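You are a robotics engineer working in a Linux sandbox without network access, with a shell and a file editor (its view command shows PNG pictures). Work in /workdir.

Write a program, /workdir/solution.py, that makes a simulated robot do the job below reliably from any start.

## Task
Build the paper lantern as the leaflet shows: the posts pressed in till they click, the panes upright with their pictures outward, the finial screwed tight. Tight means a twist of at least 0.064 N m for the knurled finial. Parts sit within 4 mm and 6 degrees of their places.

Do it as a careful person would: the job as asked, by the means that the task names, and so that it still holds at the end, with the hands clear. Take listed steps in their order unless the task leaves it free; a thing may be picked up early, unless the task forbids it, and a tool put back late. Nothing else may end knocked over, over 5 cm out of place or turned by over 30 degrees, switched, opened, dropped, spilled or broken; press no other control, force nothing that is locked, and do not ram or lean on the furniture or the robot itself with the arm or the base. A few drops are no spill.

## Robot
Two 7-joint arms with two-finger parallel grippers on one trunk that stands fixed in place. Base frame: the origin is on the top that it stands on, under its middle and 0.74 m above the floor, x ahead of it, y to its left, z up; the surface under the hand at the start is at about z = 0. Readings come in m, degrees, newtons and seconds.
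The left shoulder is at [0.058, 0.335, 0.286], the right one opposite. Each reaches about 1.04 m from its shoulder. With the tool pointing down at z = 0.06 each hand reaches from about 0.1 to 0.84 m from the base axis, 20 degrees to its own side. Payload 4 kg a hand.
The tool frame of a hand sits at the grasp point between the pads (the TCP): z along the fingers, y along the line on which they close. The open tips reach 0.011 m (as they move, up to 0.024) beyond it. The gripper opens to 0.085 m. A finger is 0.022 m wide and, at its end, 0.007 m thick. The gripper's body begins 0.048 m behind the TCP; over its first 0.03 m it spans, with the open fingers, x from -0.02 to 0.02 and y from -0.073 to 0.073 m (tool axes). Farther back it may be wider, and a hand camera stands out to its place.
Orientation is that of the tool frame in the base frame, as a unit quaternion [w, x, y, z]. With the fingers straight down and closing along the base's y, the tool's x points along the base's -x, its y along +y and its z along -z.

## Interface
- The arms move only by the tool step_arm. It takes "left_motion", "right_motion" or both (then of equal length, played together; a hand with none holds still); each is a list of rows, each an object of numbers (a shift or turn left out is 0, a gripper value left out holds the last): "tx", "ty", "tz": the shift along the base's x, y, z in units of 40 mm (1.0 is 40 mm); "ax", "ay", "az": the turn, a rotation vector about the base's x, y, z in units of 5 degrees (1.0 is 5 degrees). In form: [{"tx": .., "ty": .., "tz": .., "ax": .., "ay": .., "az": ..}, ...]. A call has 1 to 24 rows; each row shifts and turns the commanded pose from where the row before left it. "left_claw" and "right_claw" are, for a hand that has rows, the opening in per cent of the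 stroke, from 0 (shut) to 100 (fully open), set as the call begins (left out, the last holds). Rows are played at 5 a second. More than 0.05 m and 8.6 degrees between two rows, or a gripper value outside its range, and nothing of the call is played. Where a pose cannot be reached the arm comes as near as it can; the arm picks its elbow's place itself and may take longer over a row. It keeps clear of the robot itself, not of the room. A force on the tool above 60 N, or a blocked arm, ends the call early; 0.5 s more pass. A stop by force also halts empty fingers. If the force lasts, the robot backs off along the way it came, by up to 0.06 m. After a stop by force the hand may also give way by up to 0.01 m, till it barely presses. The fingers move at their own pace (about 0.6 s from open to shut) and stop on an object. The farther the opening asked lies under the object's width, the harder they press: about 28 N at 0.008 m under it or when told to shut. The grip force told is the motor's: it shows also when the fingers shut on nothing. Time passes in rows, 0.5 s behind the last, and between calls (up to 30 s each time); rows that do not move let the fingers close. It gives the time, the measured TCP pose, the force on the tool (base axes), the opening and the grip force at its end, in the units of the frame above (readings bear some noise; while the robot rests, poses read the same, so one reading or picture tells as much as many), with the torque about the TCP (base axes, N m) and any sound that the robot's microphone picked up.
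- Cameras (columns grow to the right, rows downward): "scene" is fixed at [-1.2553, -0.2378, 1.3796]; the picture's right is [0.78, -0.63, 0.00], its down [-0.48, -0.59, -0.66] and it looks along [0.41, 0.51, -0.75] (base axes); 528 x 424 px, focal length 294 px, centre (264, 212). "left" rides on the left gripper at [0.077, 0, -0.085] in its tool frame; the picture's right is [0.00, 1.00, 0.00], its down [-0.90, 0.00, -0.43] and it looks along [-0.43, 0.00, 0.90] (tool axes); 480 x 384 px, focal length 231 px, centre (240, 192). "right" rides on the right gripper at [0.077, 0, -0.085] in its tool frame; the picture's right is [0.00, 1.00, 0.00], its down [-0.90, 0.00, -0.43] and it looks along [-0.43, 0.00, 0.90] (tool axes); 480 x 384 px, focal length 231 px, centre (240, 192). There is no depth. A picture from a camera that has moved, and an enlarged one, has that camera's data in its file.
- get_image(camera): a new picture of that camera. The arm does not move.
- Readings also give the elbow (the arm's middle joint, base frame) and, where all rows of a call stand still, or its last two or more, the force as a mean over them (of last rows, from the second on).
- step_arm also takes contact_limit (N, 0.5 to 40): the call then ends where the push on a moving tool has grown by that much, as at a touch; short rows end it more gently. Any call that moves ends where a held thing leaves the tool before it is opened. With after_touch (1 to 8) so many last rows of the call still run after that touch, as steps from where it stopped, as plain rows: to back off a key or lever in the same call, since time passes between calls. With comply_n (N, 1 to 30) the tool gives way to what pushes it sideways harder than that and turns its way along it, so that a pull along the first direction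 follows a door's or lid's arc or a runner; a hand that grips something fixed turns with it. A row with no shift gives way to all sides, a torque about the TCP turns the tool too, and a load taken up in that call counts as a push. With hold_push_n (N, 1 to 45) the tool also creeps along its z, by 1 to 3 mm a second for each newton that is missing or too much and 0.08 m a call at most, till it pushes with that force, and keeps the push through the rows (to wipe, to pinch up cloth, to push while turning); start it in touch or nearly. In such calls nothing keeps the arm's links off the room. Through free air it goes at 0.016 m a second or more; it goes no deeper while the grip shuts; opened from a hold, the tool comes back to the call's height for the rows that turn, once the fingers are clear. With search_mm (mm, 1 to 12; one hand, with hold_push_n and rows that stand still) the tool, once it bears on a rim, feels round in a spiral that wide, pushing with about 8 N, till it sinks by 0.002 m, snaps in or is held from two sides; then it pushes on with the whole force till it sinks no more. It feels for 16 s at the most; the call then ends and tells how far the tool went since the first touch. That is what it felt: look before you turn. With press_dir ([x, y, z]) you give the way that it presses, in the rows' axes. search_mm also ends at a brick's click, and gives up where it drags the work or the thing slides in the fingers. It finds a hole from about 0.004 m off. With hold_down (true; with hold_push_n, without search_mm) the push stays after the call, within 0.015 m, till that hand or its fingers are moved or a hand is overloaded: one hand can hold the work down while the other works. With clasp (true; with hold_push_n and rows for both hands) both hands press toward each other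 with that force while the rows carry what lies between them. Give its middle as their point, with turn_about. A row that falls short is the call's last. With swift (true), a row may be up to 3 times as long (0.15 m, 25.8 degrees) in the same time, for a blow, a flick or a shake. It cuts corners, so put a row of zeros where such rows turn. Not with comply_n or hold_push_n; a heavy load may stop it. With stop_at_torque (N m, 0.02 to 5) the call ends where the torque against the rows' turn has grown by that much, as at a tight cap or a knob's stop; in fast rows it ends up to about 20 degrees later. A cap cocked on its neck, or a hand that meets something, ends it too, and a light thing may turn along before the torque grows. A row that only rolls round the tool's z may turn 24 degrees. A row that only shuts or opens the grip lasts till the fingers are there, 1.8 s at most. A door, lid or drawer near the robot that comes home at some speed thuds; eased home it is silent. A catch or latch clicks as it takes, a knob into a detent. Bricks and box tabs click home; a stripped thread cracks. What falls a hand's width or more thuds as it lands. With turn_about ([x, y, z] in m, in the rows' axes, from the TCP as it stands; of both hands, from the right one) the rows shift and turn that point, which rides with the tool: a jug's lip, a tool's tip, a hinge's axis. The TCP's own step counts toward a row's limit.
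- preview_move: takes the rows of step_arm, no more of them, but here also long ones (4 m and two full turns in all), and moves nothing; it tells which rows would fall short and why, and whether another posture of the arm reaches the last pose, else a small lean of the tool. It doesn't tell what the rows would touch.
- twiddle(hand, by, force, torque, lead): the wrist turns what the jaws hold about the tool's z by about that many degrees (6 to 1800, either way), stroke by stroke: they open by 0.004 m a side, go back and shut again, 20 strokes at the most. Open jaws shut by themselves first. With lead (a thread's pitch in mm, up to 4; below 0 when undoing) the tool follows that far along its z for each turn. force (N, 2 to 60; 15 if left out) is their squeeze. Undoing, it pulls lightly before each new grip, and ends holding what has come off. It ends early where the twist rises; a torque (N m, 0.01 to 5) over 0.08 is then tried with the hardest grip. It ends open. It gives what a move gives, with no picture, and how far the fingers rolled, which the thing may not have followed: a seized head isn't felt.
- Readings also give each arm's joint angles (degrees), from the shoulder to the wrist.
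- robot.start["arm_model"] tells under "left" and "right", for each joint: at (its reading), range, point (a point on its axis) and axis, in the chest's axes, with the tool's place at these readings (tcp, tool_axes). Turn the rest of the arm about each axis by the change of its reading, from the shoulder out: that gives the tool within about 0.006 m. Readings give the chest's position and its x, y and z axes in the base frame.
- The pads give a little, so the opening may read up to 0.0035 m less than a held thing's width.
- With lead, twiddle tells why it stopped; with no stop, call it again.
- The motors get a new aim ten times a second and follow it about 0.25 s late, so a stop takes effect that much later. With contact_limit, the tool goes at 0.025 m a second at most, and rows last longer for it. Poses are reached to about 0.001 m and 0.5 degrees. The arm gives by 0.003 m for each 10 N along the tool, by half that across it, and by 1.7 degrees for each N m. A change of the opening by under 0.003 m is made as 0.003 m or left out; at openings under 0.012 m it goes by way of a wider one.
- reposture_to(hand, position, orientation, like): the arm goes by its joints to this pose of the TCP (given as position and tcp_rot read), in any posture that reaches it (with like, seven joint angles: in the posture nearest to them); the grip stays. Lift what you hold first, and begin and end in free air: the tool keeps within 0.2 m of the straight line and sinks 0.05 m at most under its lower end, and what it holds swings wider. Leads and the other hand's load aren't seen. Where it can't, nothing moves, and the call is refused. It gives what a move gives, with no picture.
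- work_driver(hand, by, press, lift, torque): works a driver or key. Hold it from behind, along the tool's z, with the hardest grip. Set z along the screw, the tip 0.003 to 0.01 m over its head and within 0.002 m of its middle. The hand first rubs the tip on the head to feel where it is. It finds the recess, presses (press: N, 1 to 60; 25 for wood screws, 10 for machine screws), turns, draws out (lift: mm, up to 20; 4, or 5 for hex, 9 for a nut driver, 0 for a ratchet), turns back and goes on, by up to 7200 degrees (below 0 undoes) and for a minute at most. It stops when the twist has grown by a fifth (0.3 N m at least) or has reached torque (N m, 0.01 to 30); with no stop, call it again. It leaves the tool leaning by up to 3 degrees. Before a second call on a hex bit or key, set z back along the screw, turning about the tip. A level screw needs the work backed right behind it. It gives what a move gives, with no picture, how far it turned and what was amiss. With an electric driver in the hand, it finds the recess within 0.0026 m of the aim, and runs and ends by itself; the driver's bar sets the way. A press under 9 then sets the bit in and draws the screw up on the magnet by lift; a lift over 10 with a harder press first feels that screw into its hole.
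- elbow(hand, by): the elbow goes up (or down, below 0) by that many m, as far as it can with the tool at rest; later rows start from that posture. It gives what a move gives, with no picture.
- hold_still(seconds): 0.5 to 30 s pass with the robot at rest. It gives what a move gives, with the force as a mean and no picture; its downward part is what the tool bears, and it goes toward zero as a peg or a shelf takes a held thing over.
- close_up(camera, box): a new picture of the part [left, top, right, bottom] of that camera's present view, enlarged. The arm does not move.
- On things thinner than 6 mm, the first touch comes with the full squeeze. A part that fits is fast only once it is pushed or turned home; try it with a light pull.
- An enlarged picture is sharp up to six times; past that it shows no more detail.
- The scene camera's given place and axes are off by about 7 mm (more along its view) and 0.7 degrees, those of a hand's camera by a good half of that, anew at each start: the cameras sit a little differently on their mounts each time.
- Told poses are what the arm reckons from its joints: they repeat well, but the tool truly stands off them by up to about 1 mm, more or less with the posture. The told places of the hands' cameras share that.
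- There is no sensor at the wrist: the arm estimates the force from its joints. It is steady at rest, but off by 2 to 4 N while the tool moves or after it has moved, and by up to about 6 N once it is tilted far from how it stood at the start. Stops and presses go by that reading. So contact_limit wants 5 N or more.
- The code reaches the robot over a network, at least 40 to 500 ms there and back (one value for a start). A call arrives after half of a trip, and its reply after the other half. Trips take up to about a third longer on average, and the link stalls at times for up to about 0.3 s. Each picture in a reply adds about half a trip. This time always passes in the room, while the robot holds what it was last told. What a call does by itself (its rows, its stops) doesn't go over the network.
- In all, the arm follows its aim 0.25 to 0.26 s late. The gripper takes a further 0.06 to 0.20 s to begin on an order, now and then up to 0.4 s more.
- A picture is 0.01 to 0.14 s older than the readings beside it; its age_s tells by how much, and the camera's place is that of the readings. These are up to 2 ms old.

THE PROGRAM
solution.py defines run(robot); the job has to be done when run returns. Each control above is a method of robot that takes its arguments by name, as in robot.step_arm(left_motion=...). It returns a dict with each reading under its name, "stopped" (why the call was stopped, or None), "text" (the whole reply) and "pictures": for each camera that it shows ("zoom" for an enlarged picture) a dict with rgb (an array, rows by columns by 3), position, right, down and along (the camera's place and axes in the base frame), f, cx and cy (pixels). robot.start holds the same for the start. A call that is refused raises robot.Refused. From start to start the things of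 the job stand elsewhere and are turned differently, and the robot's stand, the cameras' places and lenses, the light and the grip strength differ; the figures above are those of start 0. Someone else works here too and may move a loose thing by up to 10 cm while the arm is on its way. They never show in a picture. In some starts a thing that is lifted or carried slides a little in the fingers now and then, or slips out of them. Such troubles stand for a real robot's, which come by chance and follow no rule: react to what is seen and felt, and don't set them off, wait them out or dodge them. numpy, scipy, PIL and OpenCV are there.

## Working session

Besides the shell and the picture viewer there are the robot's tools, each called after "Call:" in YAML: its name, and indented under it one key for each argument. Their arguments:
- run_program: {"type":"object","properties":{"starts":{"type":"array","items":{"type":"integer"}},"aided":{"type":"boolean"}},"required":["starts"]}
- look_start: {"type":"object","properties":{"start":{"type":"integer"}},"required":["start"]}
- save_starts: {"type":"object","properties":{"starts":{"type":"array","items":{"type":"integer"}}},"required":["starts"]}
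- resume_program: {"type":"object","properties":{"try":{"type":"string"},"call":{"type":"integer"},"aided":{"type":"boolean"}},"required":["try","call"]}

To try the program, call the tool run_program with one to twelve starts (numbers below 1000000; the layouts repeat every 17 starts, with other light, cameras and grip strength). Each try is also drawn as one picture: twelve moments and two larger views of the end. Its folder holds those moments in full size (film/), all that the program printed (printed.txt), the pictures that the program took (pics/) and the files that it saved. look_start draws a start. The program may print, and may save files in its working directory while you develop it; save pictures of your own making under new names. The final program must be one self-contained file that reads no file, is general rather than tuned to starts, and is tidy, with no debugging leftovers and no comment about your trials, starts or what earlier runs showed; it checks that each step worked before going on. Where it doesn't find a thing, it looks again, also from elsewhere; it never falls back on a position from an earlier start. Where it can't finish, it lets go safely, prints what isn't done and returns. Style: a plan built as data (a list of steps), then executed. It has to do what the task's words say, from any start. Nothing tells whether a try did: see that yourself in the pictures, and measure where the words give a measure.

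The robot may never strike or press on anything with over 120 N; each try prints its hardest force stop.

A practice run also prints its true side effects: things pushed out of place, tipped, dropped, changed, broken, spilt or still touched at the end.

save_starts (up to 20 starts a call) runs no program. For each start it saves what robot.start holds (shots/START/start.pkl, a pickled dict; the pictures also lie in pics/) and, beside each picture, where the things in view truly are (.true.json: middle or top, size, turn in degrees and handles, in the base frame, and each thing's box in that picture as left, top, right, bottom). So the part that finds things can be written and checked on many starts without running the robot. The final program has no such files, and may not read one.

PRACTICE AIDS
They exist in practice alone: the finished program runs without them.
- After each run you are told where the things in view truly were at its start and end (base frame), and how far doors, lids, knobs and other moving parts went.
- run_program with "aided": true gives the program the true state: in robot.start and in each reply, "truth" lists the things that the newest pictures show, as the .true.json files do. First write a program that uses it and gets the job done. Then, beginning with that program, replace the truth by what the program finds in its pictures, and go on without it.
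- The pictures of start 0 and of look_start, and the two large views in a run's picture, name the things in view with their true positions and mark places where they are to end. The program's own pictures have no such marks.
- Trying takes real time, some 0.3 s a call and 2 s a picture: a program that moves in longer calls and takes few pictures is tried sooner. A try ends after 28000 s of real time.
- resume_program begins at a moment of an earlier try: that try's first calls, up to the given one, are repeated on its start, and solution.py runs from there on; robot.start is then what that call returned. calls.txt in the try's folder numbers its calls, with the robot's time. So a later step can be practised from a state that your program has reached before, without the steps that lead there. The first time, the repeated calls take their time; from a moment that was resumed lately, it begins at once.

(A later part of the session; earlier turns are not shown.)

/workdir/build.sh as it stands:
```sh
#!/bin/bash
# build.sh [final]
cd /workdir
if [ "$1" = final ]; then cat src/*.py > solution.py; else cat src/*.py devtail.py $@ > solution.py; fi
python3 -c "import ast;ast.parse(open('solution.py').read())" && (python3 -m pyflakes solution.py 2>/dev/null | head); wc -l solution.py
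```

Call:
run_program:
  starts: [1060,1061,1062,1063,1064,1065,1066,1067,1068,1069,1070,1071]

```text
start 1060: the program ran to its end; ended at 1284 s after 666 calls; force stops 0; side effects: none; picture: runs/069_start1060/film.png
truly, at the start (base frame, m): battery tea light middle [0.181, -0.292, 0.019], turned 179.0 degrees; star pane middle [0.287, 0.358, 0.058], turned -98.0 degrees; moon pane middle [0.214, 0.368, 0.058], turned -98.0 degrees; house pane middle [0.277, 0.243, 0.058], turned -98.0 degrees; lantern roof middle [0.35, -0.175, 0.029], turned -80.0 degrees; grooved post middle [0.117, -0.111, 0.069], turned -73.0 degrees; grooved post middle [0.134, -0.168, 0.069], turned -73.0 degrees; knurled finial middle [0.366, 0.077, 0.012], turned -53.0 degrees; folded pink t-shirt middle [0.489, 0.385, 0.031], turned 91.0 degrees; leaflet middle [0.554, 0.03, 0.133], turned -90.0 degrees; folded pink t-shirt middle [0.49, 0.394, 0.01], turned 89.0 degrees; pane rack middle [0.243, 0.306, 0.011], turned -98.0 degrees; lantern base middle [0.25, 0.05, 0.013], turned -90.0 degrees; post rack middle [0.097, -0.148, 0.011], turned -73.0 degrees
truly, at the end (base frame, m): battery tea light middle [0.251, 0.05, 0.039], turned 179.0 degrees; star pane middle [0.205, 0.05, 0.078], turned -90.0 degrees; tree pane middle [0.249, 0.005, 0.078], turned 0.0 degrees; moon pane middle [0.25, 0.096, 0.078], turned -180.0 degrees; house pane middle [0.295, 0.051, 0.078], turned 90.0 degrees; lantern roof middle [0.25, 0.05, 0.153], turned -89.0 degrees; grooved post middle [0.205, 0.095, 0.073], turned -89.0 degrees; grooved post middle [0.205, 0.005, 0.073], turned -90.0 degrees; grooved post middle [0.295, 0.005, 0.073], turned -90.0 degrees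; grooved post middle [0.295, 0.095, 0.073], turned -90.0 degrees; knurled finial middle [0.25, 0.05, 0.188], turned 154.0 degrees; teal pen cap middle [0.451, -0.624, 0.036], turned 90.0 degrees; brass ring middle [0.51, -0.624, 0.016], turned 90.0 degrees; peg board middle [0.48, -0.65, 0.012], turned 90.0 degrees; pink t-shirt middle [0.478, 0.734, 0.03], its own corners (two of the hem, then the upper outer ends) [[0.513, 0.722, 0.002], [0.504, 0.664, 0.002], [0.522, 0.701, 0.023], [0.444, 0.733, 0.002]], the middle of its top edge [0.446, 0.67, 0.002], 21% lying open; leaflet middle [0.247, -0.835, 0.133], turned 90.0 degrees
sliding in the tree pane: the tree pane sticks in the grooves
sliding in the tree pane: the tree pane sticks in the grooves
sliding in the tree pane: the tree pane sticks in the grooves
The lantern is built.

start 1061: the program ran to its end; ended at 945 s after 539 calls; force stops 0; side effects: none; picture: runs/069_start1061/film.png
truly, at the start (base frame, m): battery tea light middle [0.38, -0.123, 0.019], turned 150.0 degrees; star pane middle [0.278, 0.317, 0.058], turned -58.0 degrees; tree pane middle [0.276, 0.179, 0.058], turned -58.0 degrees; moon pane middle [0.215, 0.278, 0.058], turned -58.0 degrees; house pane middle [0.344, 0.221, 0.058], turned -58.0 degrees; lantern roof middle [0.424, -0.25, 0.029], turned -83.0 degrees; grooved post middle [0.253, -0.238, 0.069], turned -107.0 degrees; grooved post middle [0.31, -0.256, 0.069], turned -107.0 degrees; grooved post middle [0.235, -0.295, 0.069], turned -107.0 degrees; grooved post middle [0.292, -0.313, 0.069], turned -107.0 degrees; leaflet middle [0.604, -0.02, 0.133], turned -90.0 degrees; post rack middle [0.272, -0.275, 0.011], turned -107.0 degrees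; folded pink t-shirt middle [0.539, 0.335, 0.031], turned 91.0 degrees; pane rack middle [0.277, 0.248, 0.011], turned -58.0 degrees; lantern base middle [0.3, 0.0, 0.013], turned -90.0 degrees; folded pink t-shirt middle [0.54, 0.344, 0.01], turned 89.0 degrees
truly, at the end (base frame, m): battery tea light middle [0.301, 0.0, 0.039], turned 180.0 degrees; star pane middle [0.255, 0.0, 0.078], turned -90.0 degrees; tree pane middle [0.301, -0.045, 0.078], turned 0.0 degrees; moon pane middle [0.299, 0.045, 0.078], turned -180.0 degrees; house pane middle [0.345, 0.0, 0.078], turned 90.0 degrees; lantern roof middle [0.3, 0.0, 0.153], turned -89.0 degrees; grooved post middle [0.255, -0.045, 0.073], turned -90.0 degrees; grooved post middle [0.345, 0.045, 0.073], turned -90.0 degrees; grooved post middle [0.255, 0.045, 0.073], turned 0.0 degrees; grooved post middle [0.345, -0.045, 0.073], turned -90.0 degrees; knurled finial middle [0.3, 0.0, 0.188], turned -75.0 degrees; teal pen cap middle [0.501, -0.674, 0.036], turned 90.0 degrees; pink t-shirt middle [0.528, 0.684, 0.03], its own corners (two of the hem, then the upper outer ends) [[0.563, 0.672, 0.002], [0.554, 0.614, 0.002], [0.573, 0.651, 0.023], [0.494, 0.683, 0.002]], the middle of its top edge [0.496, 0.62, 0.002], 21% lying open
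The lantern is built.

start 1062: the program ran to its end; ended at 1040 s after 558 calls; force stops 0; side effects: none; picture: runs/069_start1062/film.png
truly, at the start (base frame, m): battery tea light middle [0.323, -0.302, 0.019], turned -164.0 degrees; star pane middle [0.355, 0.395, 0.058], turned -108.0 degrees; tree pane middle [0.249, 0.307, 0.058], turned -108.0 degrees; moon pane middle [0.284, 0.417, 0.058], turned -108.0 degrees; house pane middle [0.325, 0.282, 0.058], turned -108.0 degrees; lantern roof middle [0.422, -0.115, 0.029], turned -88.0 degrees; grooved post middle [0.249, -0.11, 0.069], turned -83.0 degrees; grooved post middle [0.309, -0.103, 0.069], turned -83.0 degrees; grooved post middle [0.256, -0.17, 0.069], turned -83.0 degrees; grooved post middle [0.315, -0.163, 0.069], turned -83.0 degrees; knurled finial middle [0.32, -0.016, 0.012], turned 34.0 degrees; leaflet middle [0.604, 0.08, 0.133], turned -90.0 degrees; lantern base middle [0.3, 0.1, 0.013], turned -90.0 degrees; post rack middle [0.282, -0.137, 0.011], turned -83.0 degrees; pane rack middle [0.302, 0.351, 0.011], turned -108.0 degrees; folded pink t-shirt middle [0.539, 0.435, 0.031], turned 91.0 degrees
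truly, at the end (base frame, m): battery tea light middle [0.301, 0.1, 0.039], turned -164.0 degrees; star pane middle [0.254, 0.1, 0.078], turned -90.0 degrees; tree pane middle [0.3, 0.055, 0.078], turned 0.0 degrees; moon pane middle [0.3, 0.145, 0.078], turned -180.0 degrees; house pane middle [0.344, 0.1, 0.078], turned 90.0 degrees; lantern roof middle [0.3, 0.1, 0.153], turned -89.0 degrees; grooved post middle [0.255, 0.055, 0.073], turned -90.0 degrees; grooved post middle [0.255, 0.145, 0.073], turned -90.0 degrees; grooved post middle [0.345, 0.145, 0.073], turned -90.0 degrees; grooved post middle [0.345, 0.055, 0.073], turned -90.0 degrees; knurled finial middle [0.3, 0.1, 0.188], turned 136.0 degrees; teal pen cap middle [0.501, -0.574, 0.036], turned 90.0 degrees; leaflet middle [0.297, -0.785, 0.133], turned 90.0 degrees; folded pink t-shirt middle [0.539, 0.435, 0.031], turned 91.0 degrees; peg board middle [0.53, -0.6, 0.012], turned 90.0 degrees; brass ring middle [0.56, -0.574, 0.016], turned 90.0 degrees
The lantern is built.

start 1063: the program ran to its end; ended at 1178 s after 562 calls; force stops 0; side effects: none; picture: runs/069_start1063/film.png
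truly, at the start (base frame, m): battery tea light middle [0.423, -0.183, 0.019], turned 80.0 degrees; star pane middle [0.204, 0.207, 0.058], turned -64.0 degrees; tree pane middle [0.189, 0.07, 0.058], turned -64.0 degrees; moon pane middle [0.137, 0.174, 0.058], turned -64.0 degrees; house pane middle [0.26, 0.105, 0.058], turned -64.0 degrees; lantern roof middle [0.413, -0.332, 0.029], turned -170.0 degrees; grooved post middle [0.201, -0.294, 0.069], turned -63.0 degrees; grooved post middle [0.254, -0.267, 0.069], turned -63.0 degrees; grooved post middle [0.228, -0.347, 0.069], turned -63.0 degrees; grooved post middle [0.281, -0.32, 0.069], turned -63.0 degrees; knurled finial middle [0.253, -0.437, 0.012], turned -125.0 degrees; post rack middle [0.241, -0.307, 0.011], turned -63.0 degrees; lantern base middle [0.3, -0.1, 0.013], turned -90.0 degrees; leaflet middle [0.604, -0.12, 0.133], turned -90.0 degrees; pane rack middle [0.196, 0.138, 0.011], turned -64.0 degrees; folded pink t-shirt middle [0.539, 0.235, 0.031], turned 91.0 degrees
truly, at the end (base frame, m): battery tea light middle [0.3, -0.1, 0.039], turned 49.0 degrees; star pane middle [0.254, -0.099, 0.078], turned -90.0 degrees; tree pane middle [0.301, -0.145, 0.078], turned 0.0 degrees; moon pane middle [0.3, -0.055, 0.078], turned 180.0 degrees; house pane middle [0.344, -0.099, 0.078], turned 90.0 degrees; lantern roof middle [0.3, -0.1, 0.153], turned 180.0 degrees; grooved post middle [0.255, -0.145, 0.073], turned -90.0 degrees; grooved post middle [0.345, -0.145, 0.073], turned -90.0 degrees; grooved post middle [0.255, -0.055, 0.073], turned -89.0 degrees; grooved post middle [0.345, -0.055, 0.073], turned -90.0 degrees; knurled finial middle [0.3, -0.1, 0.188], turned -56.0 degrees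; pink t-shirt middle [0.529, 0.584, 0.03], its own corners (two of the hem, then the upper outer ends) [[0.563, 0.572, 0.002], [0.554, 0.514, 0.002], [0.573, 0.551, 0.023], [0.494, 0.583, 0.002]], the middle of its top edge [0.496, 0.52, 0.002], 21% lying open; teal pen cap middle [0.501, -0.774, 0.036], turned 90.0 degrees
pressing in post 4: the post does not find its socket
The lantern is built.

start 1064: the program ran to its end; ended at 1000 s after 558 calls; force stops 0; side effects: none; picture: runs/069_start1064/film.png
truly, at the start (base frame, m): battery tea light middle [0.446, -0.02, 0.019], turned 62.0 degrees; tree pane middle [0.207, 0.189, 0.058], turned -74.0 degrees; moon pane middle [0.175, 0.301, 0.058], turned -74.0 degrees; house pane middle [0.284, 0.212, 0.058], turned -74.0 degrees; lantern roof middle [0.42, -0.251, 0.029], turned -89.0 degrees; grooved post middle [0.252, -0.141, 0.069], turned -110.0 degrees; grooved post middle [0.308, -0.161, 0.069], turned -110.0 degrees; grooved post middle [0.231, -0.197, 0.069], turned -110.0 degrees; grooved post middle [0.288, -0.217, 0.069], turned -110.0 degrees; knurled finial middle [0.164, 0.076, 0.012], turned -11.0 degrees; folded pink t-shirt middle [0.539, 0.335, 0.031], turned 91.0 degrees; folded pink t-shirt middle [0.54, 0.344, 0.01], turned 89.0 degrees; leaflet middle [0.604, -0.02, 0.133], turned -90.0 degrees; post rack middle [0.27, -0.179, 0.011], turned -110.0 degrees; pane rack middle [0.227, 0.255, 0.011], turned -74.0 degrees; lantern base middle [0.3, 0.0, 0.013], turned -90.0 degrees
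truly, at the end (base frame, m): battery tea light middle [0.3, 0.0, 0.039], turned 62.0 degrees; star pane middle [0.256, 0.001, 0.078], turned -90.0 degrees; tree pane middle [0.3, -0.045, 0.078], turned 0.0 degrees; moon pane middle [0.3, 0.046, 0.078], turned -180.0 degrees; house pane middle [0.345, 0.0, 0.078], turned 90.0 degrees; lantern roof middle [0.299, -0.001, 0.153], turned -90.0 degrees; grooved post middle [0.255, 0.045, 0.073], turned -90.0 degrees; grooved post middle [0.255, -0.045, 0.073], turned -90.0 degrees; grooved post middle [0.345, 0.045, 0.073], turned -90.0 degrees; grooved post middle [0.345, -0.045, 0.073], turned -90.0 degrees; knurled finial middle [0.299, -0.001, 0.188], turned 81.0 degrees; teal pen cap middle [0.501, -0.674, 0.036], turned 90.0 degrees
The lantern is built.

start 1065: the program ran to its end; ended at 1018 s after 554 calls; force stops 0; side effects: none; picture: runs/069_start1065/film.png
truly, at the start (base frame, m): battery tea light middle [0.195, 0.117, 0.019], turned -164.0 degrees; star pane middle [0.27, 0.354, 0.058], turned -67.0 degrees; tree pane middle [0.247, 0.219, 0.058], turned -67.0 degrees; moon pane middle [0.202, 0.326, 0.058], turned -67.0 degrees; house pane middle [0.321, 0.25, 0.058], turned -67.0 degrees; lantern roof middle [0.411, -0.245, 0.029], turned -162.0 degrees; grooved post middle [0.162, -0.122, 0.069], turned -78.0 degrees; grooved post middle [0.221, -0.11, 0.069], turned -78.0 degrees; grooved post middle [0.175, -0.181, 0.069], turned -78.0 degrees; knurled finial middle [0.436, 0.02, 0.012], turned -177.0 degrees; folded pink t-shirt middle [0.539, 0.335, 0.031], turned 91.0 degrees; folded pink t-shirt middle [0.54, 0.344, 0.01], turned 89.0 degrees; leaflet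 middle [0.604, -0.02, 0.133], turned -90.0 degrees; lantern base middle [0.3, 0.0, 0.013], turned -90.0 degrees; pink t-shirt middle [0.528, 0.684, 0.03], its own corners (two of the hem, then the upper outer ends) [[0.563, 0.672, 0.002], [0.554, 0.614, 0.002], [0.573, 0.651, 0.023], [0.494, 0.683, 0.002]], the middle of its top edge [0.496, 0.62, 0.002], 21% lying open; post rack middle [0.198, -0.145, 0.011], turned -78.0 degrees
truly, at the end (base frame, m): battery tea light middle [0.3, 0.0, 0.039], turned -164.0 degrees; star pane middle [0.255, -0.001, 0.078], turned -90.0 degrees; tree pane middle [0.299, -0.045, 0.078], turned 0.0 degrees; moon pane middle [0.3, 0.045, 0.078], turned -180.0 degrees; house pane middle [0.345, 0.0, 0.078], turned 90.0 degrees; lantern roof middle [0.299, 0.0, 0.153], turned -180.0 degrees; grooved post middle [0.255, 0.045, 0.073], turned -90.0 degrees; grooved post middle [0.345, 0.045, 0.073], turned -90.0 degrees; grooved post middle [0.255, -0.045, 0.073], turned -90.0 degrees; grooved post middle [0.345, -0.045, 0.073], turned -90.0 degrees; knurled finial middle [0.299, 0.0, 0.188], turned 91.0 degrees; teal pen cap middle [0.501, -0.674, 0.036], turned 90.0 degrees; pink t-shirt middle [0.528, 0.684, 0.03], its own corners (two of the hem, then the upper outer ends) [[0.563, 0.672, 0.002], [0.554, 0.614, 0.002], [0.573, 0.651, 0.023], [0.494, 0.683, 0.002]], the middle of its top edge [0.496, 0.62, 0.002], 21% lying open
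pressing in post 1: the post has left the fingers
The lantern is built.

start 1066: the program ran to its end; ended at 1037 s after 596 calls; force stops 0; side effects: none; picture: runs/069_start1066/film.png
truly, at the start (base frame, m): star pane middle [0.325, 0.373, 0.058], turned -94.0 degrees; moon pane middle [0.251, 0.378, 0.058], turned -94.0 degrees; house pane middle [0.323, 0.257, 0.058], turned -94.0 degrees; lantern roof middle [0.402, -0.109, 0.029], turned -88.0 degrees; grooved post middle [0.123, -0.08, 0.069], turned -62.0 degrees; grooved post middle [0.176, -0.052, 0.069], turned -62.0 degrees; grooved post middle [0.151, -0.133, 0.069], turned -62.0 degrees; grooved post middle [0.204, -0.105, 0.069], turned -62.0 degrees; knurled finial middle [0.459, 0.114, 0.012], turned -163.0 degrees; leaflet middle [0.604, 0.08, 0.133], turned -90.0 degrees; folded pink t-shirt middle [0.539, 0.435, 0.031], turned 91.0 degrees; folded pink t-shirt middle [0.54, 0.444, 0.01], turned 89.0 degrees; pane rack middle [0.285, 0.317, 0.011], turned -94.0 degrees; lantern base middle [0.3, 0.1, 0.013], turned -90.0 degrees; post rack middle [0.163, -0.093, 0.011], turned -62.0 degrees
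truly, at the end (base frame, m): battery tea light middle [0.3, 0.1, 0.039], turned 66.0 degrees; star pane middle [0.254, 0.1, 0.078], turned -90.0 degrees; tree pane middle [0.3, 0.056, 0.078], turned 0.0 degrees; moon pane middle [0.3, 0.145, 0.078], turned -180.0 degrees; house pane middle [0.344, 0.099, 0.078], turned 90.0 degrees; lantern roof middle [0.3, 0.1, 0.153], turned -89.0 degrees; grooved post middle [0.345, 0.145, 0.073], turned -90.0 degrees; grooved post middle [0.345, 0.055, 0.073], turned -90.0 degrees; grooved post middle [0.255, 0.145, 0.073], turned -90.0 degrees; grooved post middle [0.255, 0.055, 0.073], turned -90.0 degrees; knurled finial middle [0.3, 0.1, 0.188], turned 34.0 degrees; teal pen cap middle [0.501, -0.574, 0.036], turned 90.0 degrees; leaflet middle [0.297, -0.785, 0.133], turned 90.0 degrees; folded pink t-shirt middle [0.539, 0.435, 0.031], turned 91.0 degrees; peg board middle [0.53, -0.6, 0.012], turned 90.0 degrees; brass ring middle [0.56, -0.574, 0.016], turned 90.0 degrees
The lantern is built.

start 1067: the program ran to its end; ended at 1001 s after 597 calls; force stops 0; side effects: none; picture: runs/069_start1067/film.png
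truly, at the start (base frame, m): battery tea light middle [0.37, 0.046, 0.019], turned -123.0 degrees; star pane middle [0.258, 0.411, 0.058], turned -107.0 degrees; tree pane middle [0.154, 0.321, 0.058], turned -107.0 degrees; moon pane middle [0.187, 0.432, 0.058], turned -107.0 degrees; house pane middle [0.231, 0.298, 0.058], turned -107.0 degrees; lantern roof middle [0.334, -0.174, 0.029], turned -88.0 degrees; grooved post middle [0.157, -0.019, 0.069], turned -118.0 degrees; grooved post middle [0.21, -0.047, 0.069], turned -118.0 degrees; grooved post middle [0.129, -0.072, 0.069], turned -118.0 degrees; grooved post middle [0.182, -0.1, 0.069], turned -118.0 degrees; knurled finial middle [0.379, 0.119, 0.012], turned -10.0 degrees; folded pink t-shirt middle [0.489, 0.435, 0.031], turned 91.0 degrees; folded pink t-shirt middle [0.49, 0.444, 0.01], turned 89.0 degrees; leaflet middle [0.554, 0.08, 0.133], turned -90.0 degrees; lantern base middle [0.25, 0.1, 0.013], turned -90.0 degrees; post rack middle [0.169, -0.06, 0.011], turned -118.0 degrees
truly, at the end (base frame, m): battery tea light middle [0.251, 0.101, 0.039], turned -119.0 degrees; star pane middle [0.206, 0.101, 0.078], turned -90.0 degrees; tree pane middle [0.249, 0.055, 0.078], turned 0.0 degrees; moon pane middle [0.251, 0.145, 0.078], turned 180.0 degrees; house pane middle [0.295, 0.101, 0.078], turned 90.0 degrees; lantern roof middle [0.25, 0.101, 0.153], turned -90.0 degrees; grooved post middle [0.295, 0.145, 0.073], turned -91.0 degrees; grooved post middle [0.295, 0.055, 0.073], turned -90.0 degrees; grooved post middle [0.205, 0.146, 0.073], turned -90.0 degrees; grooved post middle [0.205, 0.055, 0.073], turned -90.0 degrees; knurled finial middle [0.25, 0.101, 0.188],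 turned -165.0 degrees; teal pen cap middle [0.451, -0.574, 0.036], turned 90.0 degrees; leaflet middle [0.247, -0.785, 0.133], turned 90.0 degrees; brass ring middle [0.51, -0.574, 0.016], turned 90.0 degrees; peg board middle [0.48, -0.6, 0.012], turned 90.0 degrees; folded pink t-shirt middle [0.489, 0.435, 0.031], turned 91.0 degrees
The lantern is built.

start 1068: the program ran to its end; ended at 1125 s after 651 calls; force stops 0; side effects: none; picture: runs/069_start1068/film.png
truly, at the start (base frame, m): star pane middle [0.317, 0.275, 0.058], turned -125.0 degrees; tree pane middle [0.19, 0.222, 0.058], turned -125.0 degrees; moon pane middle [0.256, 0.318, 0.058], turned -125.0 degrees; house pane middle [0.256, 0.177, 0.058], turned -125.0 degrees; lantern roof middle [0.42, -0.187, 0.029], turned -89.0 degrees; grooved post middle [0.258, -0.25, 0.069], turned -95.0 degrees; grooved post middle [0.252, -0.31, 0.069], turned -95.0 degrees; grooved post middle [0.312, -0.316, 0.069], turned -95.0 degrees; leaflet middle [0.604, -0.02, 0.133], turned -90.0 degrees; teal pen cap middle [0.501, -0.674, 0.036], turned 90.0 degrees; brass ring middle [0.56, -0.674, 0.016], turned 90.0 degrees; peg board middle [0.53, -0.7, 0.012], turned 90.0 degrees; lantern base middle [0.3, 0.0, 0.013], turned -90.0 degrees; post rack middle [0.285, -0.283, 0.011], turned -95.0 degrees; folded pink t-shirt middle [0.539, 0.335, 0.031], turned 91.0 degrees; folded pink t-shirt middle [0.54, 0.344, 0.01], turned 89.0 degrees
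truly, at the end (base frame, m): battery tea light middle [0.301, 0.0, 0.039], turned -41.0 degrees; star pane middle [0.255, -0.001, 0.078], turned -90.0 degrees; tree pane middle [0.3, -0.045, 0.078], turned 0.0 degrees; moon pane middle [0.301, 0.046, 0.078], turned 180.0 degrees; house pane middle [0.344, -0.001, 0.078], turned 90.0 degrees; lantern roof middle [0.3, 0.0, 0.153], turned -90.0 degrees; grooved post middle [0.255, -0.045, 0.073], turned -90.0 degrees; grooved post middle [0.345, 0.045, 0.073], turned -90.0 degrees; grooved post middle [0.255, 0.045, 0.073], turned -90.0 degrees; grooved post middle [0.345, -0.045, 0.073], turned -90.0 degrees; knurled finial middle [0.3, 0.0, 0.188], turned 100.0 degrees; teal pen cap middle [0.501, -0.674, 0.036], turned 90.0 degrees
pressing in post 2: the post does not find its socket
pressing in post 4: the post has left the fingers
pressing in post 4: the post is not seen in its place
putting on the roof: the roof has left the fingers
The lantern is built.

start 1069: the program ran to its end; ended at 1160 s after 523 calls; force stops 0; side effects: none; picture: runs/069_start1069/film.png
truly, at the start (base frame, m): battery tea light middle [0.39, -0.076, 0.019], turned 7.0 degrees; star pane middle [0.244, 0.033, 0.058], turned -122.0 degrees; tree pane middle [0.119, -0.025, 0.058], turned -122.0 degrees; moon pane middle [0.181, 0.073, 0.058], turned -122.0 degrees; house pane middle [0.187, -0.068, 0.058], turned -122.0 degrees; lantern roof middle [0.43, -0.446, 0.029], turned -89.0 degrees; grooved post middle [0.258, -0.369, 0.069], turned -110.0 degrees; grooved post middle [0.314, -0.39, 0.069], turned -110.0 degrees; grooved post middle [0.237, -0.425, 0.069], turned -110.0 degrees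; grooved post middle [0.293, -0.446, 0.069], turned -110.0 degrees; knurled finial middle [0.284, -0.596, 0.012], turned -95.0 degrees; leaflet middle [0.604, -0.22, 0.133], turned -90.0 degrees; folded pink t-shirt middle [0.539, 0.135, 0.031], turned 91.0 degrees; folded pink t-shirt middle [0.54, 0.144, 0.01], turned 89.0 degrees; teal pen cap middle [0.501, -0.874, 0.036], turned 90.0 degrees; post rack middle [0.275, -0.408, 0.011], turned -110.0 degrees
truly, at the end (base frame, m): battery tea light middle [0.3, -0.201, 0.039], turned 8.0 degrees; star pane middle [0.255, -0.201, 0.078], turned -90.0 degrees; tree pane middle [0.301, -0.245, 0.078], turned 0.0 degrees; moon pane middle [0.301, -0.155, 0.078], turned 180.0 degrees; house pane middle [0.345, -0.2, 0.078], turned 90.0 degrees; lantern roof middle [0.3, -0.2, 0.153], turned -89.0 degrees; grooved post middle [0.345, -0.155, 0.073], turned -90.0 degrees; grooved post middle [0.345, -0.245, 0.073], turned -90.0 degrees; grooved post middle [0.255, -0.155, 0.073], turned -90.0 degrees; grooved post middle [0.255, -0.245, 0.073], turned -90.0 degrees; pink t-shirt middle [0.529, 0.484, 0.03], its own corners (two of the hem, then the upper outer ends) [[0.563, 0.472, 0.002], [0.554, 0.414, 0.002], [0.573, 0.451, 0.023], [0.494, 0.483, 0.002]], the middle of its top edge [0.496, 0.42, 0.002], 21% lying open; teal pen cap middle [0.501, -0.874, 0.036], turned 90.0 degrees
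The lantern is built.

start 1070: the program ran to its end; ended at 967 s after 516 calls; force stops 0; side effects: none; picture: runs/069_start1070/film.png
truly, at the start (base frame, m): battery tea light middle [0.46, 0.009, 0.019], turned 78.0 degrees; star pane middle [0.261, 0.261, 0.058], turned -87.0 degrees; tree pane middle [0.194, 0.141, 0.058], turned -87.0 degrees; moon pane middle [0.187, 0.257, 0.058], turned -87.0 degrees; house pane middle [0.274, 0.146, 0.058], turned -87.0 degrees; lantern roof middle [0.385, -0.231, 0.029], turned -109.0 degrees; grooved post middle [0.158, -0.34, 0.069], turned -58.0 degrees; grooved post middle [0.209, -0.308, 0.069], turned -58.0 degrees; grooved post middle [0.19, -0.39, 0.069], turned -58.0 degrees; grooved post middle [0.241, -0.358, 0.069], turned -58.0 degrees; leaflet middle [0.604, -0.07, 0.133], turned -90.0 degrees; lantern base middle [0.3, -0.05, 0.013], turned -90.0 degrees; folded pink t-shirt middle [0.539, 0.285, 0.031], turned 91.0 degrees; teal pen cap middle [0.501, -0.724, 0.036], turned 90.0 degrees; folded pink t-shirt middle [0.54, 0.294, 0.01], turned 89.0 degrees; pane rack middle [0.227, 0.201, 0.011], turned -87.0 degrees
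truly, at the end (base frame, m): battery tea light middle [0.3, -0.051, 0.039], turned 136.0 degrees; star pane middle [0.255, -0.049, 0.078], turned -90.0 degrees; tree pane middle [0.3, -0.095, 0.078], turned 0.0 degrees; moon pane middle [0.301, -0.004, 0.078], turned 180.0 degrees; house pane middle [0.345, -0.05, 0.078], turned 90.0 degrees; lantern roof middle [0.299, -0.05, 0.153], turned -90.0 degrees; grooved post middle [0.345, -0.005, 0.073], turned -90.0 degrees; grooved post middle [0.255, -0.095, 0.073], turned 0.0 degrees; grooved post middle [0.255, -0.005, 0.073], turned 1.0 degrees; grooved post middle [0.345, -0.095, 0.073], turned -90.0 degrees; knurled finial middle [0.299, -0.05, 0.188], turned -53.0 degrees; pink t-shirt middle [0.529, 0.634, 0.03], its own corners (two of the hem, then the upper outer ends) [[0.563, 0.622, 0.002], [0.554, 0.564, 0.002], [0.573, 0.601, 0.023], [0.494, 0.633, 0.002]], the middle of its top edge [0.496, 0.57, 0.002], 21% lying open; teal pen cap middle [0.501, -0.724, 0.036], turned 90.0 degrees
The lantern is built.

start 1071: the program ran to its end; ended at 1178 s after 581 calls; force stops 0; side effects: none; picture: runs/069_start1071/film.png
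truly, at the start (base frame, m): battery tea light middle [0.337, 0.007, 0.019], turned 74.0 degrees; star pane middle [0.427, 0.345, 0.058], turned -157.0 degrees; tree pane middle [0.291, 0.368, 0.058], turned -157.0 degrees; moon pane middle [0.398, 0.413, 0.058], turned -157.0 degrees; house pane middle [0.323, 0.294, 0.058], turned -157.0 degrees; lantern roof middle [0.211, -0.069, 0.029], turned -117.0 degrees; grooved post middle [0.075, 0.158, 0.069], turned -120.0 degrees; grooved post middle [0.127, 0.128, 0.069], turned -120.0 degrees; grooved post middle [0.045, 0.106, 0.069], turned -120.0 degrees; grooved post middle [0.097, 0.076, 0.069], turned -120.0 degrees; knurled finial middle [0.209, -0.229, 0.012], turned 171.0 degrees; leaflet middle [0.483, -0.088, 0.133], turned -135.0 degrees; pane rack middle [0.359, 0.356, 0.011], turned -157.0 degrees; lantern base middle [0.283, 0.141, 0.013], turned -135.0 degrees; folded pink t-shirt middle [0.689, 0.209, 0.031], turned 46.0 degrees; post rack middle [0.086, 0.117, 0.011], turned -120.0 degrees
truly, at the end (base frame, m): battery tea light middle [0.284, 0.142, 0.039], turned 28.0 degrees; star pane middle [0.251, 0.173, 0.078], turned -135.0 degrees; tree pane middle [0.252, 0.109, 0.078], turned -45.0 degrees; moon pane middle [0.315, 0.173, 0.078], turned 135.0 degrees; house pane middle [0.315, 0.11, 0.078], turned 45.0 degrees; lantern roof middle [0.283, 0.142, 0.153], turned -135.0 degrees; grooved post middle [0.283, 0.205, 0.073], turned -135.0 degrees; grooved post middle [0.219, 0.141, 0.073], turned -135.0 degrees; grooved post middle [0.283, 0.078, 0.073], turned -135.0 degrees; grooved post middle [0.347, 0.142, 0.073], turned -135.0 degrees; knurled finial middle [0.283, 0.142,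 0.188], turned 106.0 degrees
sliding in the house pane: the house pane has left the fingers
sliding in the tree pane: the tree pane has left the fingers
putting on the finial: the finial has left the fingers
The lantern is built.
```

```bash
cd /workdir; cat o_end.py; python3 o_end.py 069; cat o_calls.py; ls runs/069_start1060 | head; wc -l runs/069_start1060/calls.txt; tail -30 runs/069_start1069/calls.txt | cut -c1-260
```

```text
import sys,glob,os
from PIL import Image, ImageDraw
run=sys.argv[1]
ds=sorted(glob.glob(f'runs/{run}_start*'))
W,H=300,240
sheet=Image.new('RGB',(W*6,H*((len(ds)+2)//3)))
for i,d in enumerate(ds):
    ps=sorted(glob.glob(d+'/pics/*.png'),key=lambda p:int(os.path.basename(p).split('_')[0]))[-2:]
    for j,p in enumerate(ps):
        im=Image.open(p).convert('RGB').resize((W,H))
        ImageDraw.Draw(im).text((4,4),d.split('start')[1],fill=(255,255,0))
        sheet.paste(im,((i%3*2+j)*W,i//3*H))
    L=[l.split() for l in open(d+'/calls.txt') if l[0].isdigit()]
    print(d,[round(float(b[1])-float(a[1])) for a,b in zip(L,L[1:]) if b[3]=='twiddle'])
sheet.save(f'my/end_{run}.png')
runs/069_start1060 [24, 32, 32, 32, 31, 32, 12, 12]
runs/069_start1061 [24, 32, 32, 32, 32, 39, 11]
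runs/069_start1062 [23, 31, 31, 31, 31, 38, 11]
runs/069_start1063 [32, 32, 32, 23, 31, 31, 20, 12]
runs/069_start1064 [24, 32, 32, 32, 32, 40, 11]
runs/069_start1065 [32, 32, 32, 32, 25, 23, 25, 11]
runs/069_start1066 [23, 31, 31, 31, 31, 38, 12]
runs/069_start1067 [22, 31, 31, 31, 31, 38, 11]
runs/069_start1068 [32, 25, 32, 33, 32, 40, 11]
runs/069_start1069 [32, 32, 32, 32, 33, 38, 12]
runs/069_start1070 [25, 33, 32, 32, 32, 43, 11, 11]
runs/069_start1071 [32, 32, 31, 32, 32, 31, 12, 11]
import sys,glob,os,itertools
d='runs/'+sys.argv[1]; lo=int(sys.argv[2]); hi=int(sys.argv[3])
L=[l.split() for l in open(d+'/calls.txt') if l[0].isdigit()]
ns=[int(l[0]) for l in L if l[3] in('get_image','close_up')]
fs=sorted((f for f in glob.glob(d+'/pics/*.png') if not os.path.basename(f).startswith('000')),key=lambda f:int(os.path.basename(f).split('_')[0]))
P=dict(zip(ns,[os.path.basename(f)[:-4] for f in fs]))
out=[]
for k,g in itertools.groupby([l for l in L if lo<=int(l[0])<=hi],key=lambda l:(l[3],P.get(int(l[0])))):
    g=list(g); out.append('%s:%s%s'%(g[0][0],'['+k[1]+']' if k[1] else k[0][:4],'x%d'%len(g) if len(g)>1 else ''))
print(' '.join(out))
calls.txt
film
film.png
pics
printed.txt
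solution.py
666 runs/069_start1060/calls.txt
494 910.6 s step_arm
495 912.8 s step_arm
496 915.4 s step_arm
497 917.4 s step_arm
498 918.0 s close_up
499 918.7 s close_up
500 920.0 s preview_move
501 924.3 s step_arm
502 926.7 s step_arm
503 927.2 s preview_move
504 929.9 s step_arm
505 932.7 s step_arm
506 933.1 s preview_move
507 933.6 s close_up
508 935.5 s step_arm
509 938.3 s step_arm
510 938.8 s close_up
511 970.7 s twiddle
512 1002.8 s twiddle
513 1034.8 s twiddle
514 1067.1 s twiddle
515 1100.4 s twiddle
516 1138.9 s twiddle
517 1150.6 s twiddle
518 1152.6 s step_arm
519 1153.1 s close_up
520 1153.9 s close_up
521 1154.8 s preview_move
522 1158.0 s step_arm
523 1160.3 s step_arm
```

View /workdir/runs/069_start1069/film.png

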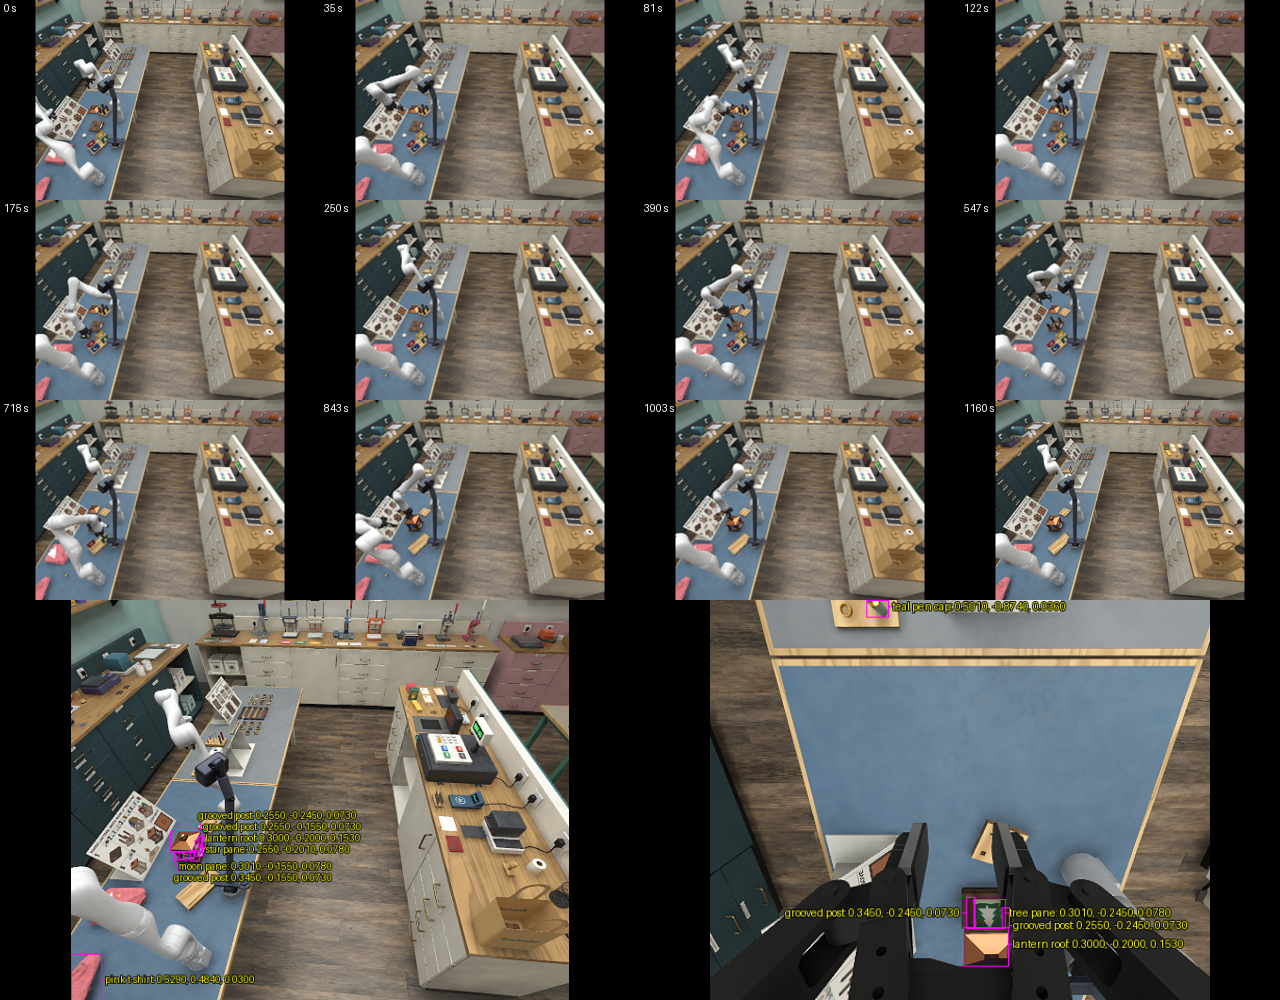

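View /workdir/my/end_069.png

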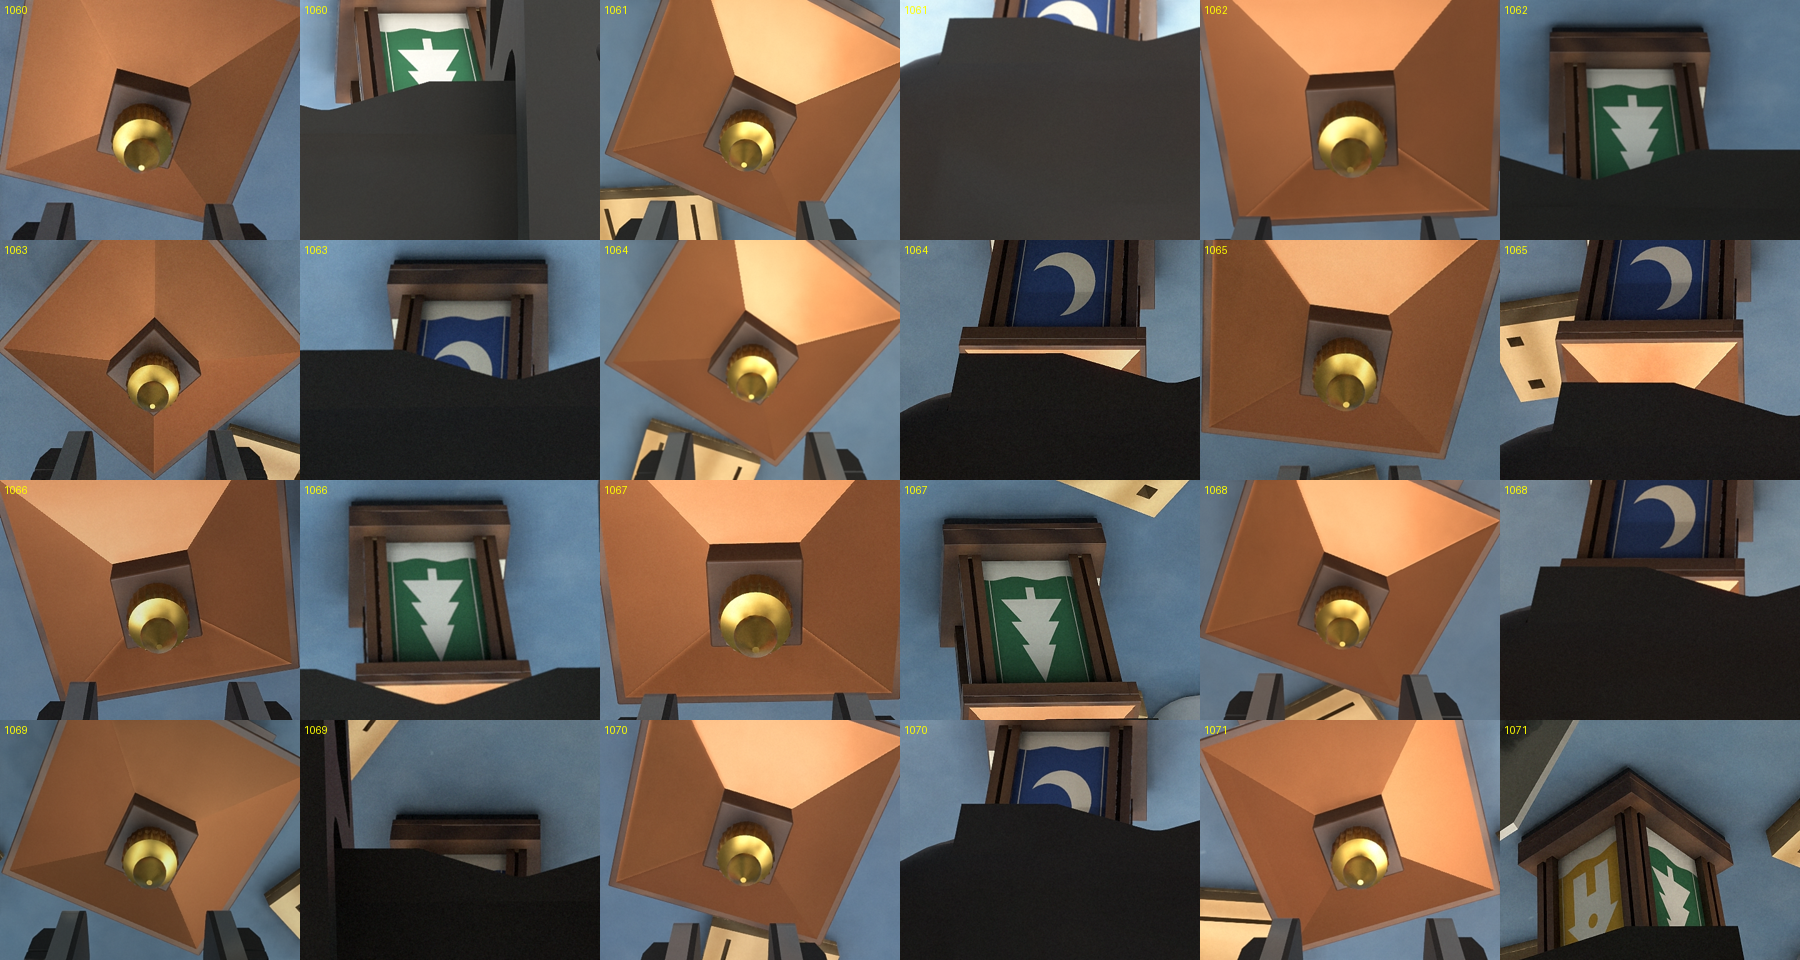

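```bash
cd /workdir && python3 o_calls.py 069_start1060 290 560; cat o_sheet.py
```

```text
290:step 291:[335_zoom] 292:prev 293:step 294:[338_zoom] 295:stepx4 299:[344_zoom] 300:[345_zoom] 301:prev 302:step 303:prev 304:step 305:[350_zoom] 306:prev 307:stepx2 309:[354_zoom] 310:prev 311:stepx2 313:[358_zoom] 314:prev 315:stepx2 317:prev 318:[364_zoom] 319:stepx2 321:[367_zoom] 322:step 323:prev 324:step 325:prev 326:stepx3 329:[375_zoom] 330:stepx2 332:[379_zoom] 333:prevx6 339:step 340:[387_zoom] 341:stepx6 347:[394_zoom] 348:[395_zoom] 349:prev 350:stepx3 353:prev 354:stepx2 356:prev 357:[405_zoom] 358:stepx2 360:[408_zoom] 361:step 362:prev 363:step 364:prev 365:step 366:prevx24 390:step 391:repo 392:prev 393:stepx2 395:[444_zoom] 396:stepx2 398:[447_zoom] 399:prev 400:step 401:[450_zoom] 402:stepx6 408:[458_zoom] 409:[459_zoom] 410:prev 411:step 412:prev 413:stepx2 415:elbo 416:prev 417:[467_zoom] 418:stepx4 422:[472_zoom] 423:step 424:prev 425:step 426:prev 427:step 428:prevx16 444:step 445:repo 446:prev 447:stepx4 451:[502_zoom] 452:stepx2 454:[505_zoom] 455:prev 456:step 457:[508_zoom] 458:stepx11 469:prev 470:step 471:prev 472:step 473:[525_zoom] 474:stepx2 476:[528_zoom] 477:[529_zoom] 478:stepx12 490:prev 491:step 492:prev 493:step 494:[547_zoom] 495:stepx2 497:[550_zoom] 498:[551_zoom] 499:stepx14 513:prev 514:step 515:prev 516:step 517:[570_zoom] 518:stepx2 520:[574_zoom] 521:[575_zoom] 522:stepx11 533:[587_zoom] 534:[588_zoom] 535:prev 536:step 537:prev 538:stepx2 540:prev 541:[595_zoom] 542:stepx2 544:[598_zoom] 545:step 546:prev 547:step 548:prev 549:stepx2 551:[606_zoom] 552:stepx2 554:[609_zoom] 555:prev 556:step 557:[612_zoom] 558:stepx3
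import sys
from PIL import Image, ImageDraw
d=sys.argv[1]; ns=sys.argv[2:]
W,H=480,384; C=4
sheet=Image.new('RGB',(W*C,H*((len(ns)+C-1)//C)))
for i,n in enumerate(ns):
    im=Image.open(f'runs/{d}/pics/{n}_zoom.png').convert('RGB').resize((W,H)).rotate(180)
    ImageDraw.Draw(im).text((4,4),n,fill=(255,255,0)); sheet.paste(im,(i%C*W,i//C*H))
sheet.save('my/sheet.png')
```

```bash
cd /workdir && python3 o_sheet.py 069_start1060 505 508 525 528 529 547 550 551 570 574 575 587
```

```text
(no output)
```

View /workdir/my/sheet.png

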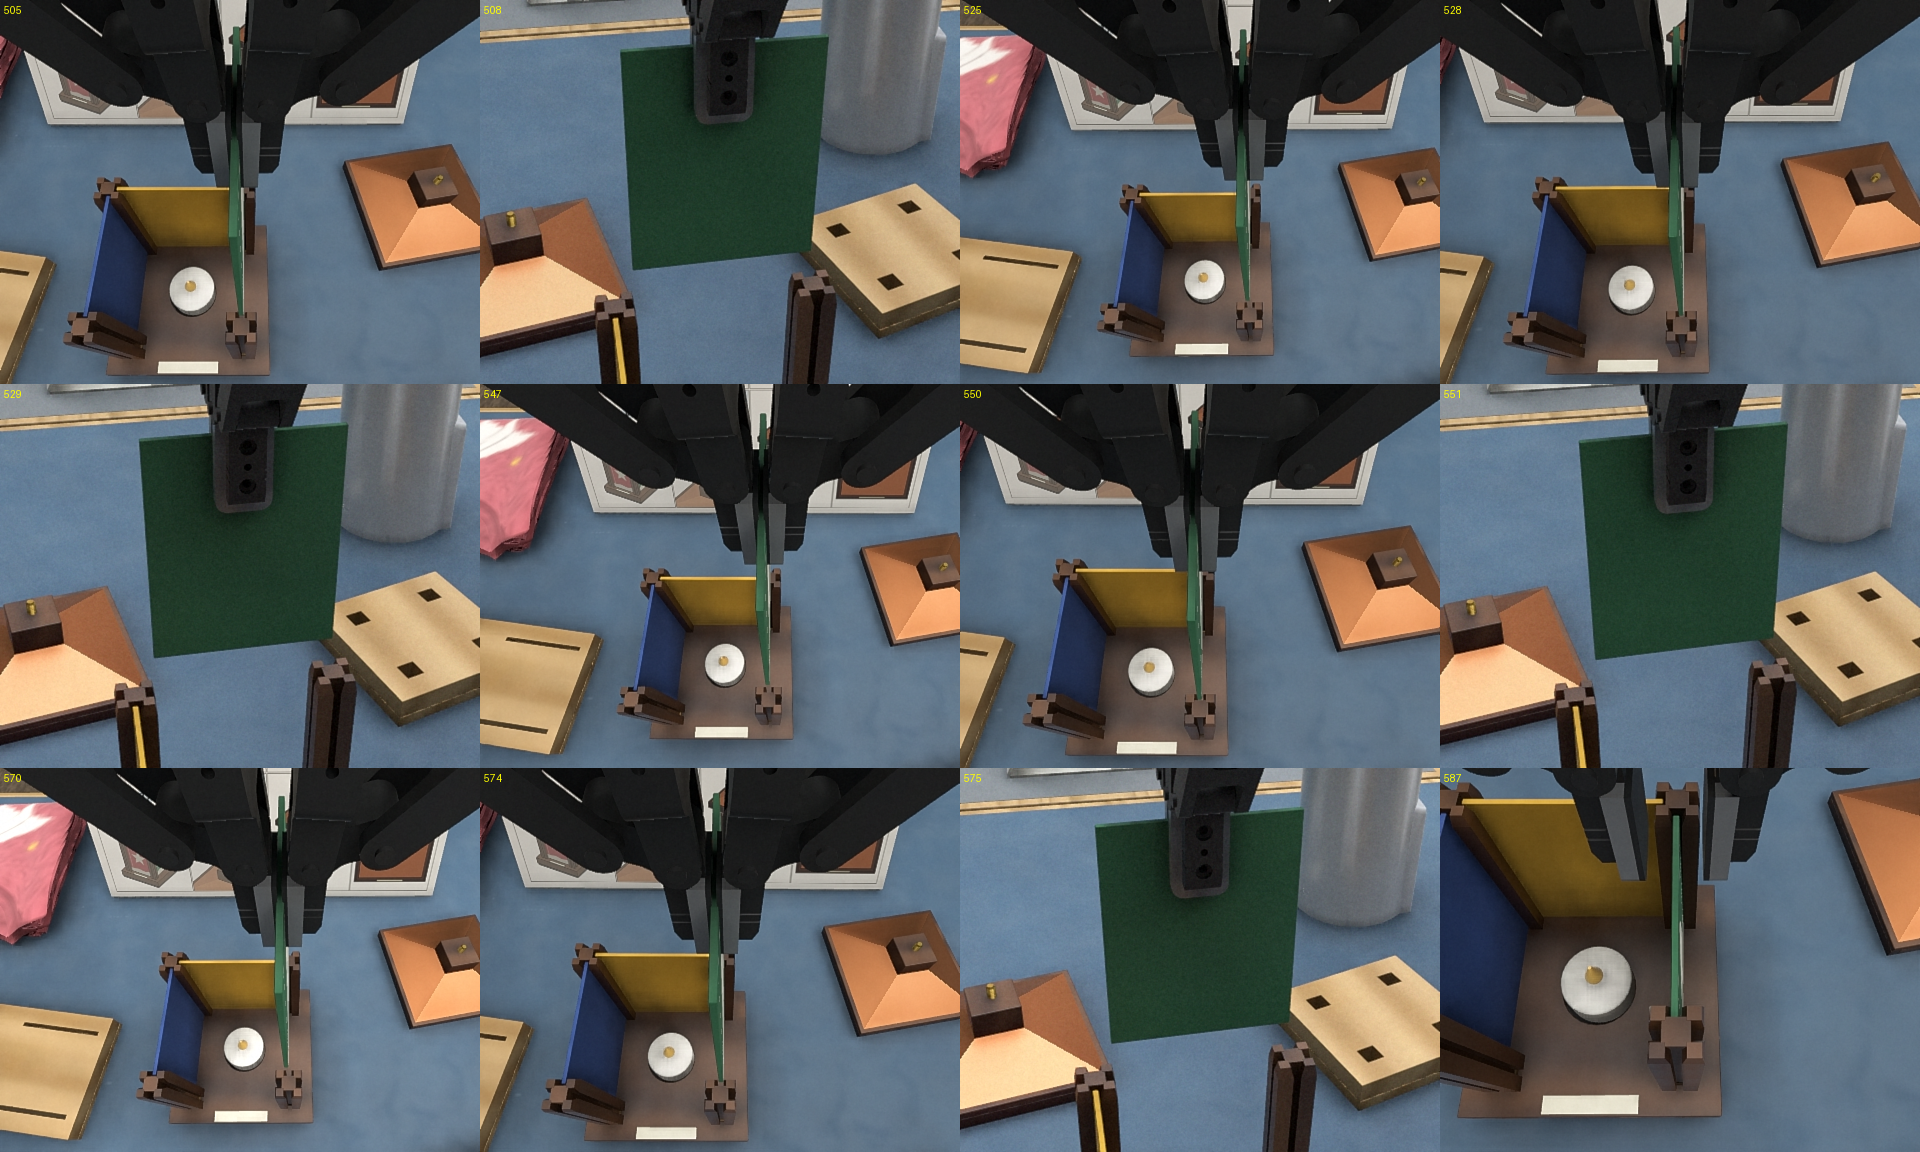

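```bash
cd /workdir && cat > my/x_cfg.py <<'EOF'

PLAN=PLAN[:15]
EOF
./build.sh my/x_cfg.py
```

```text
2904 solution.py
```

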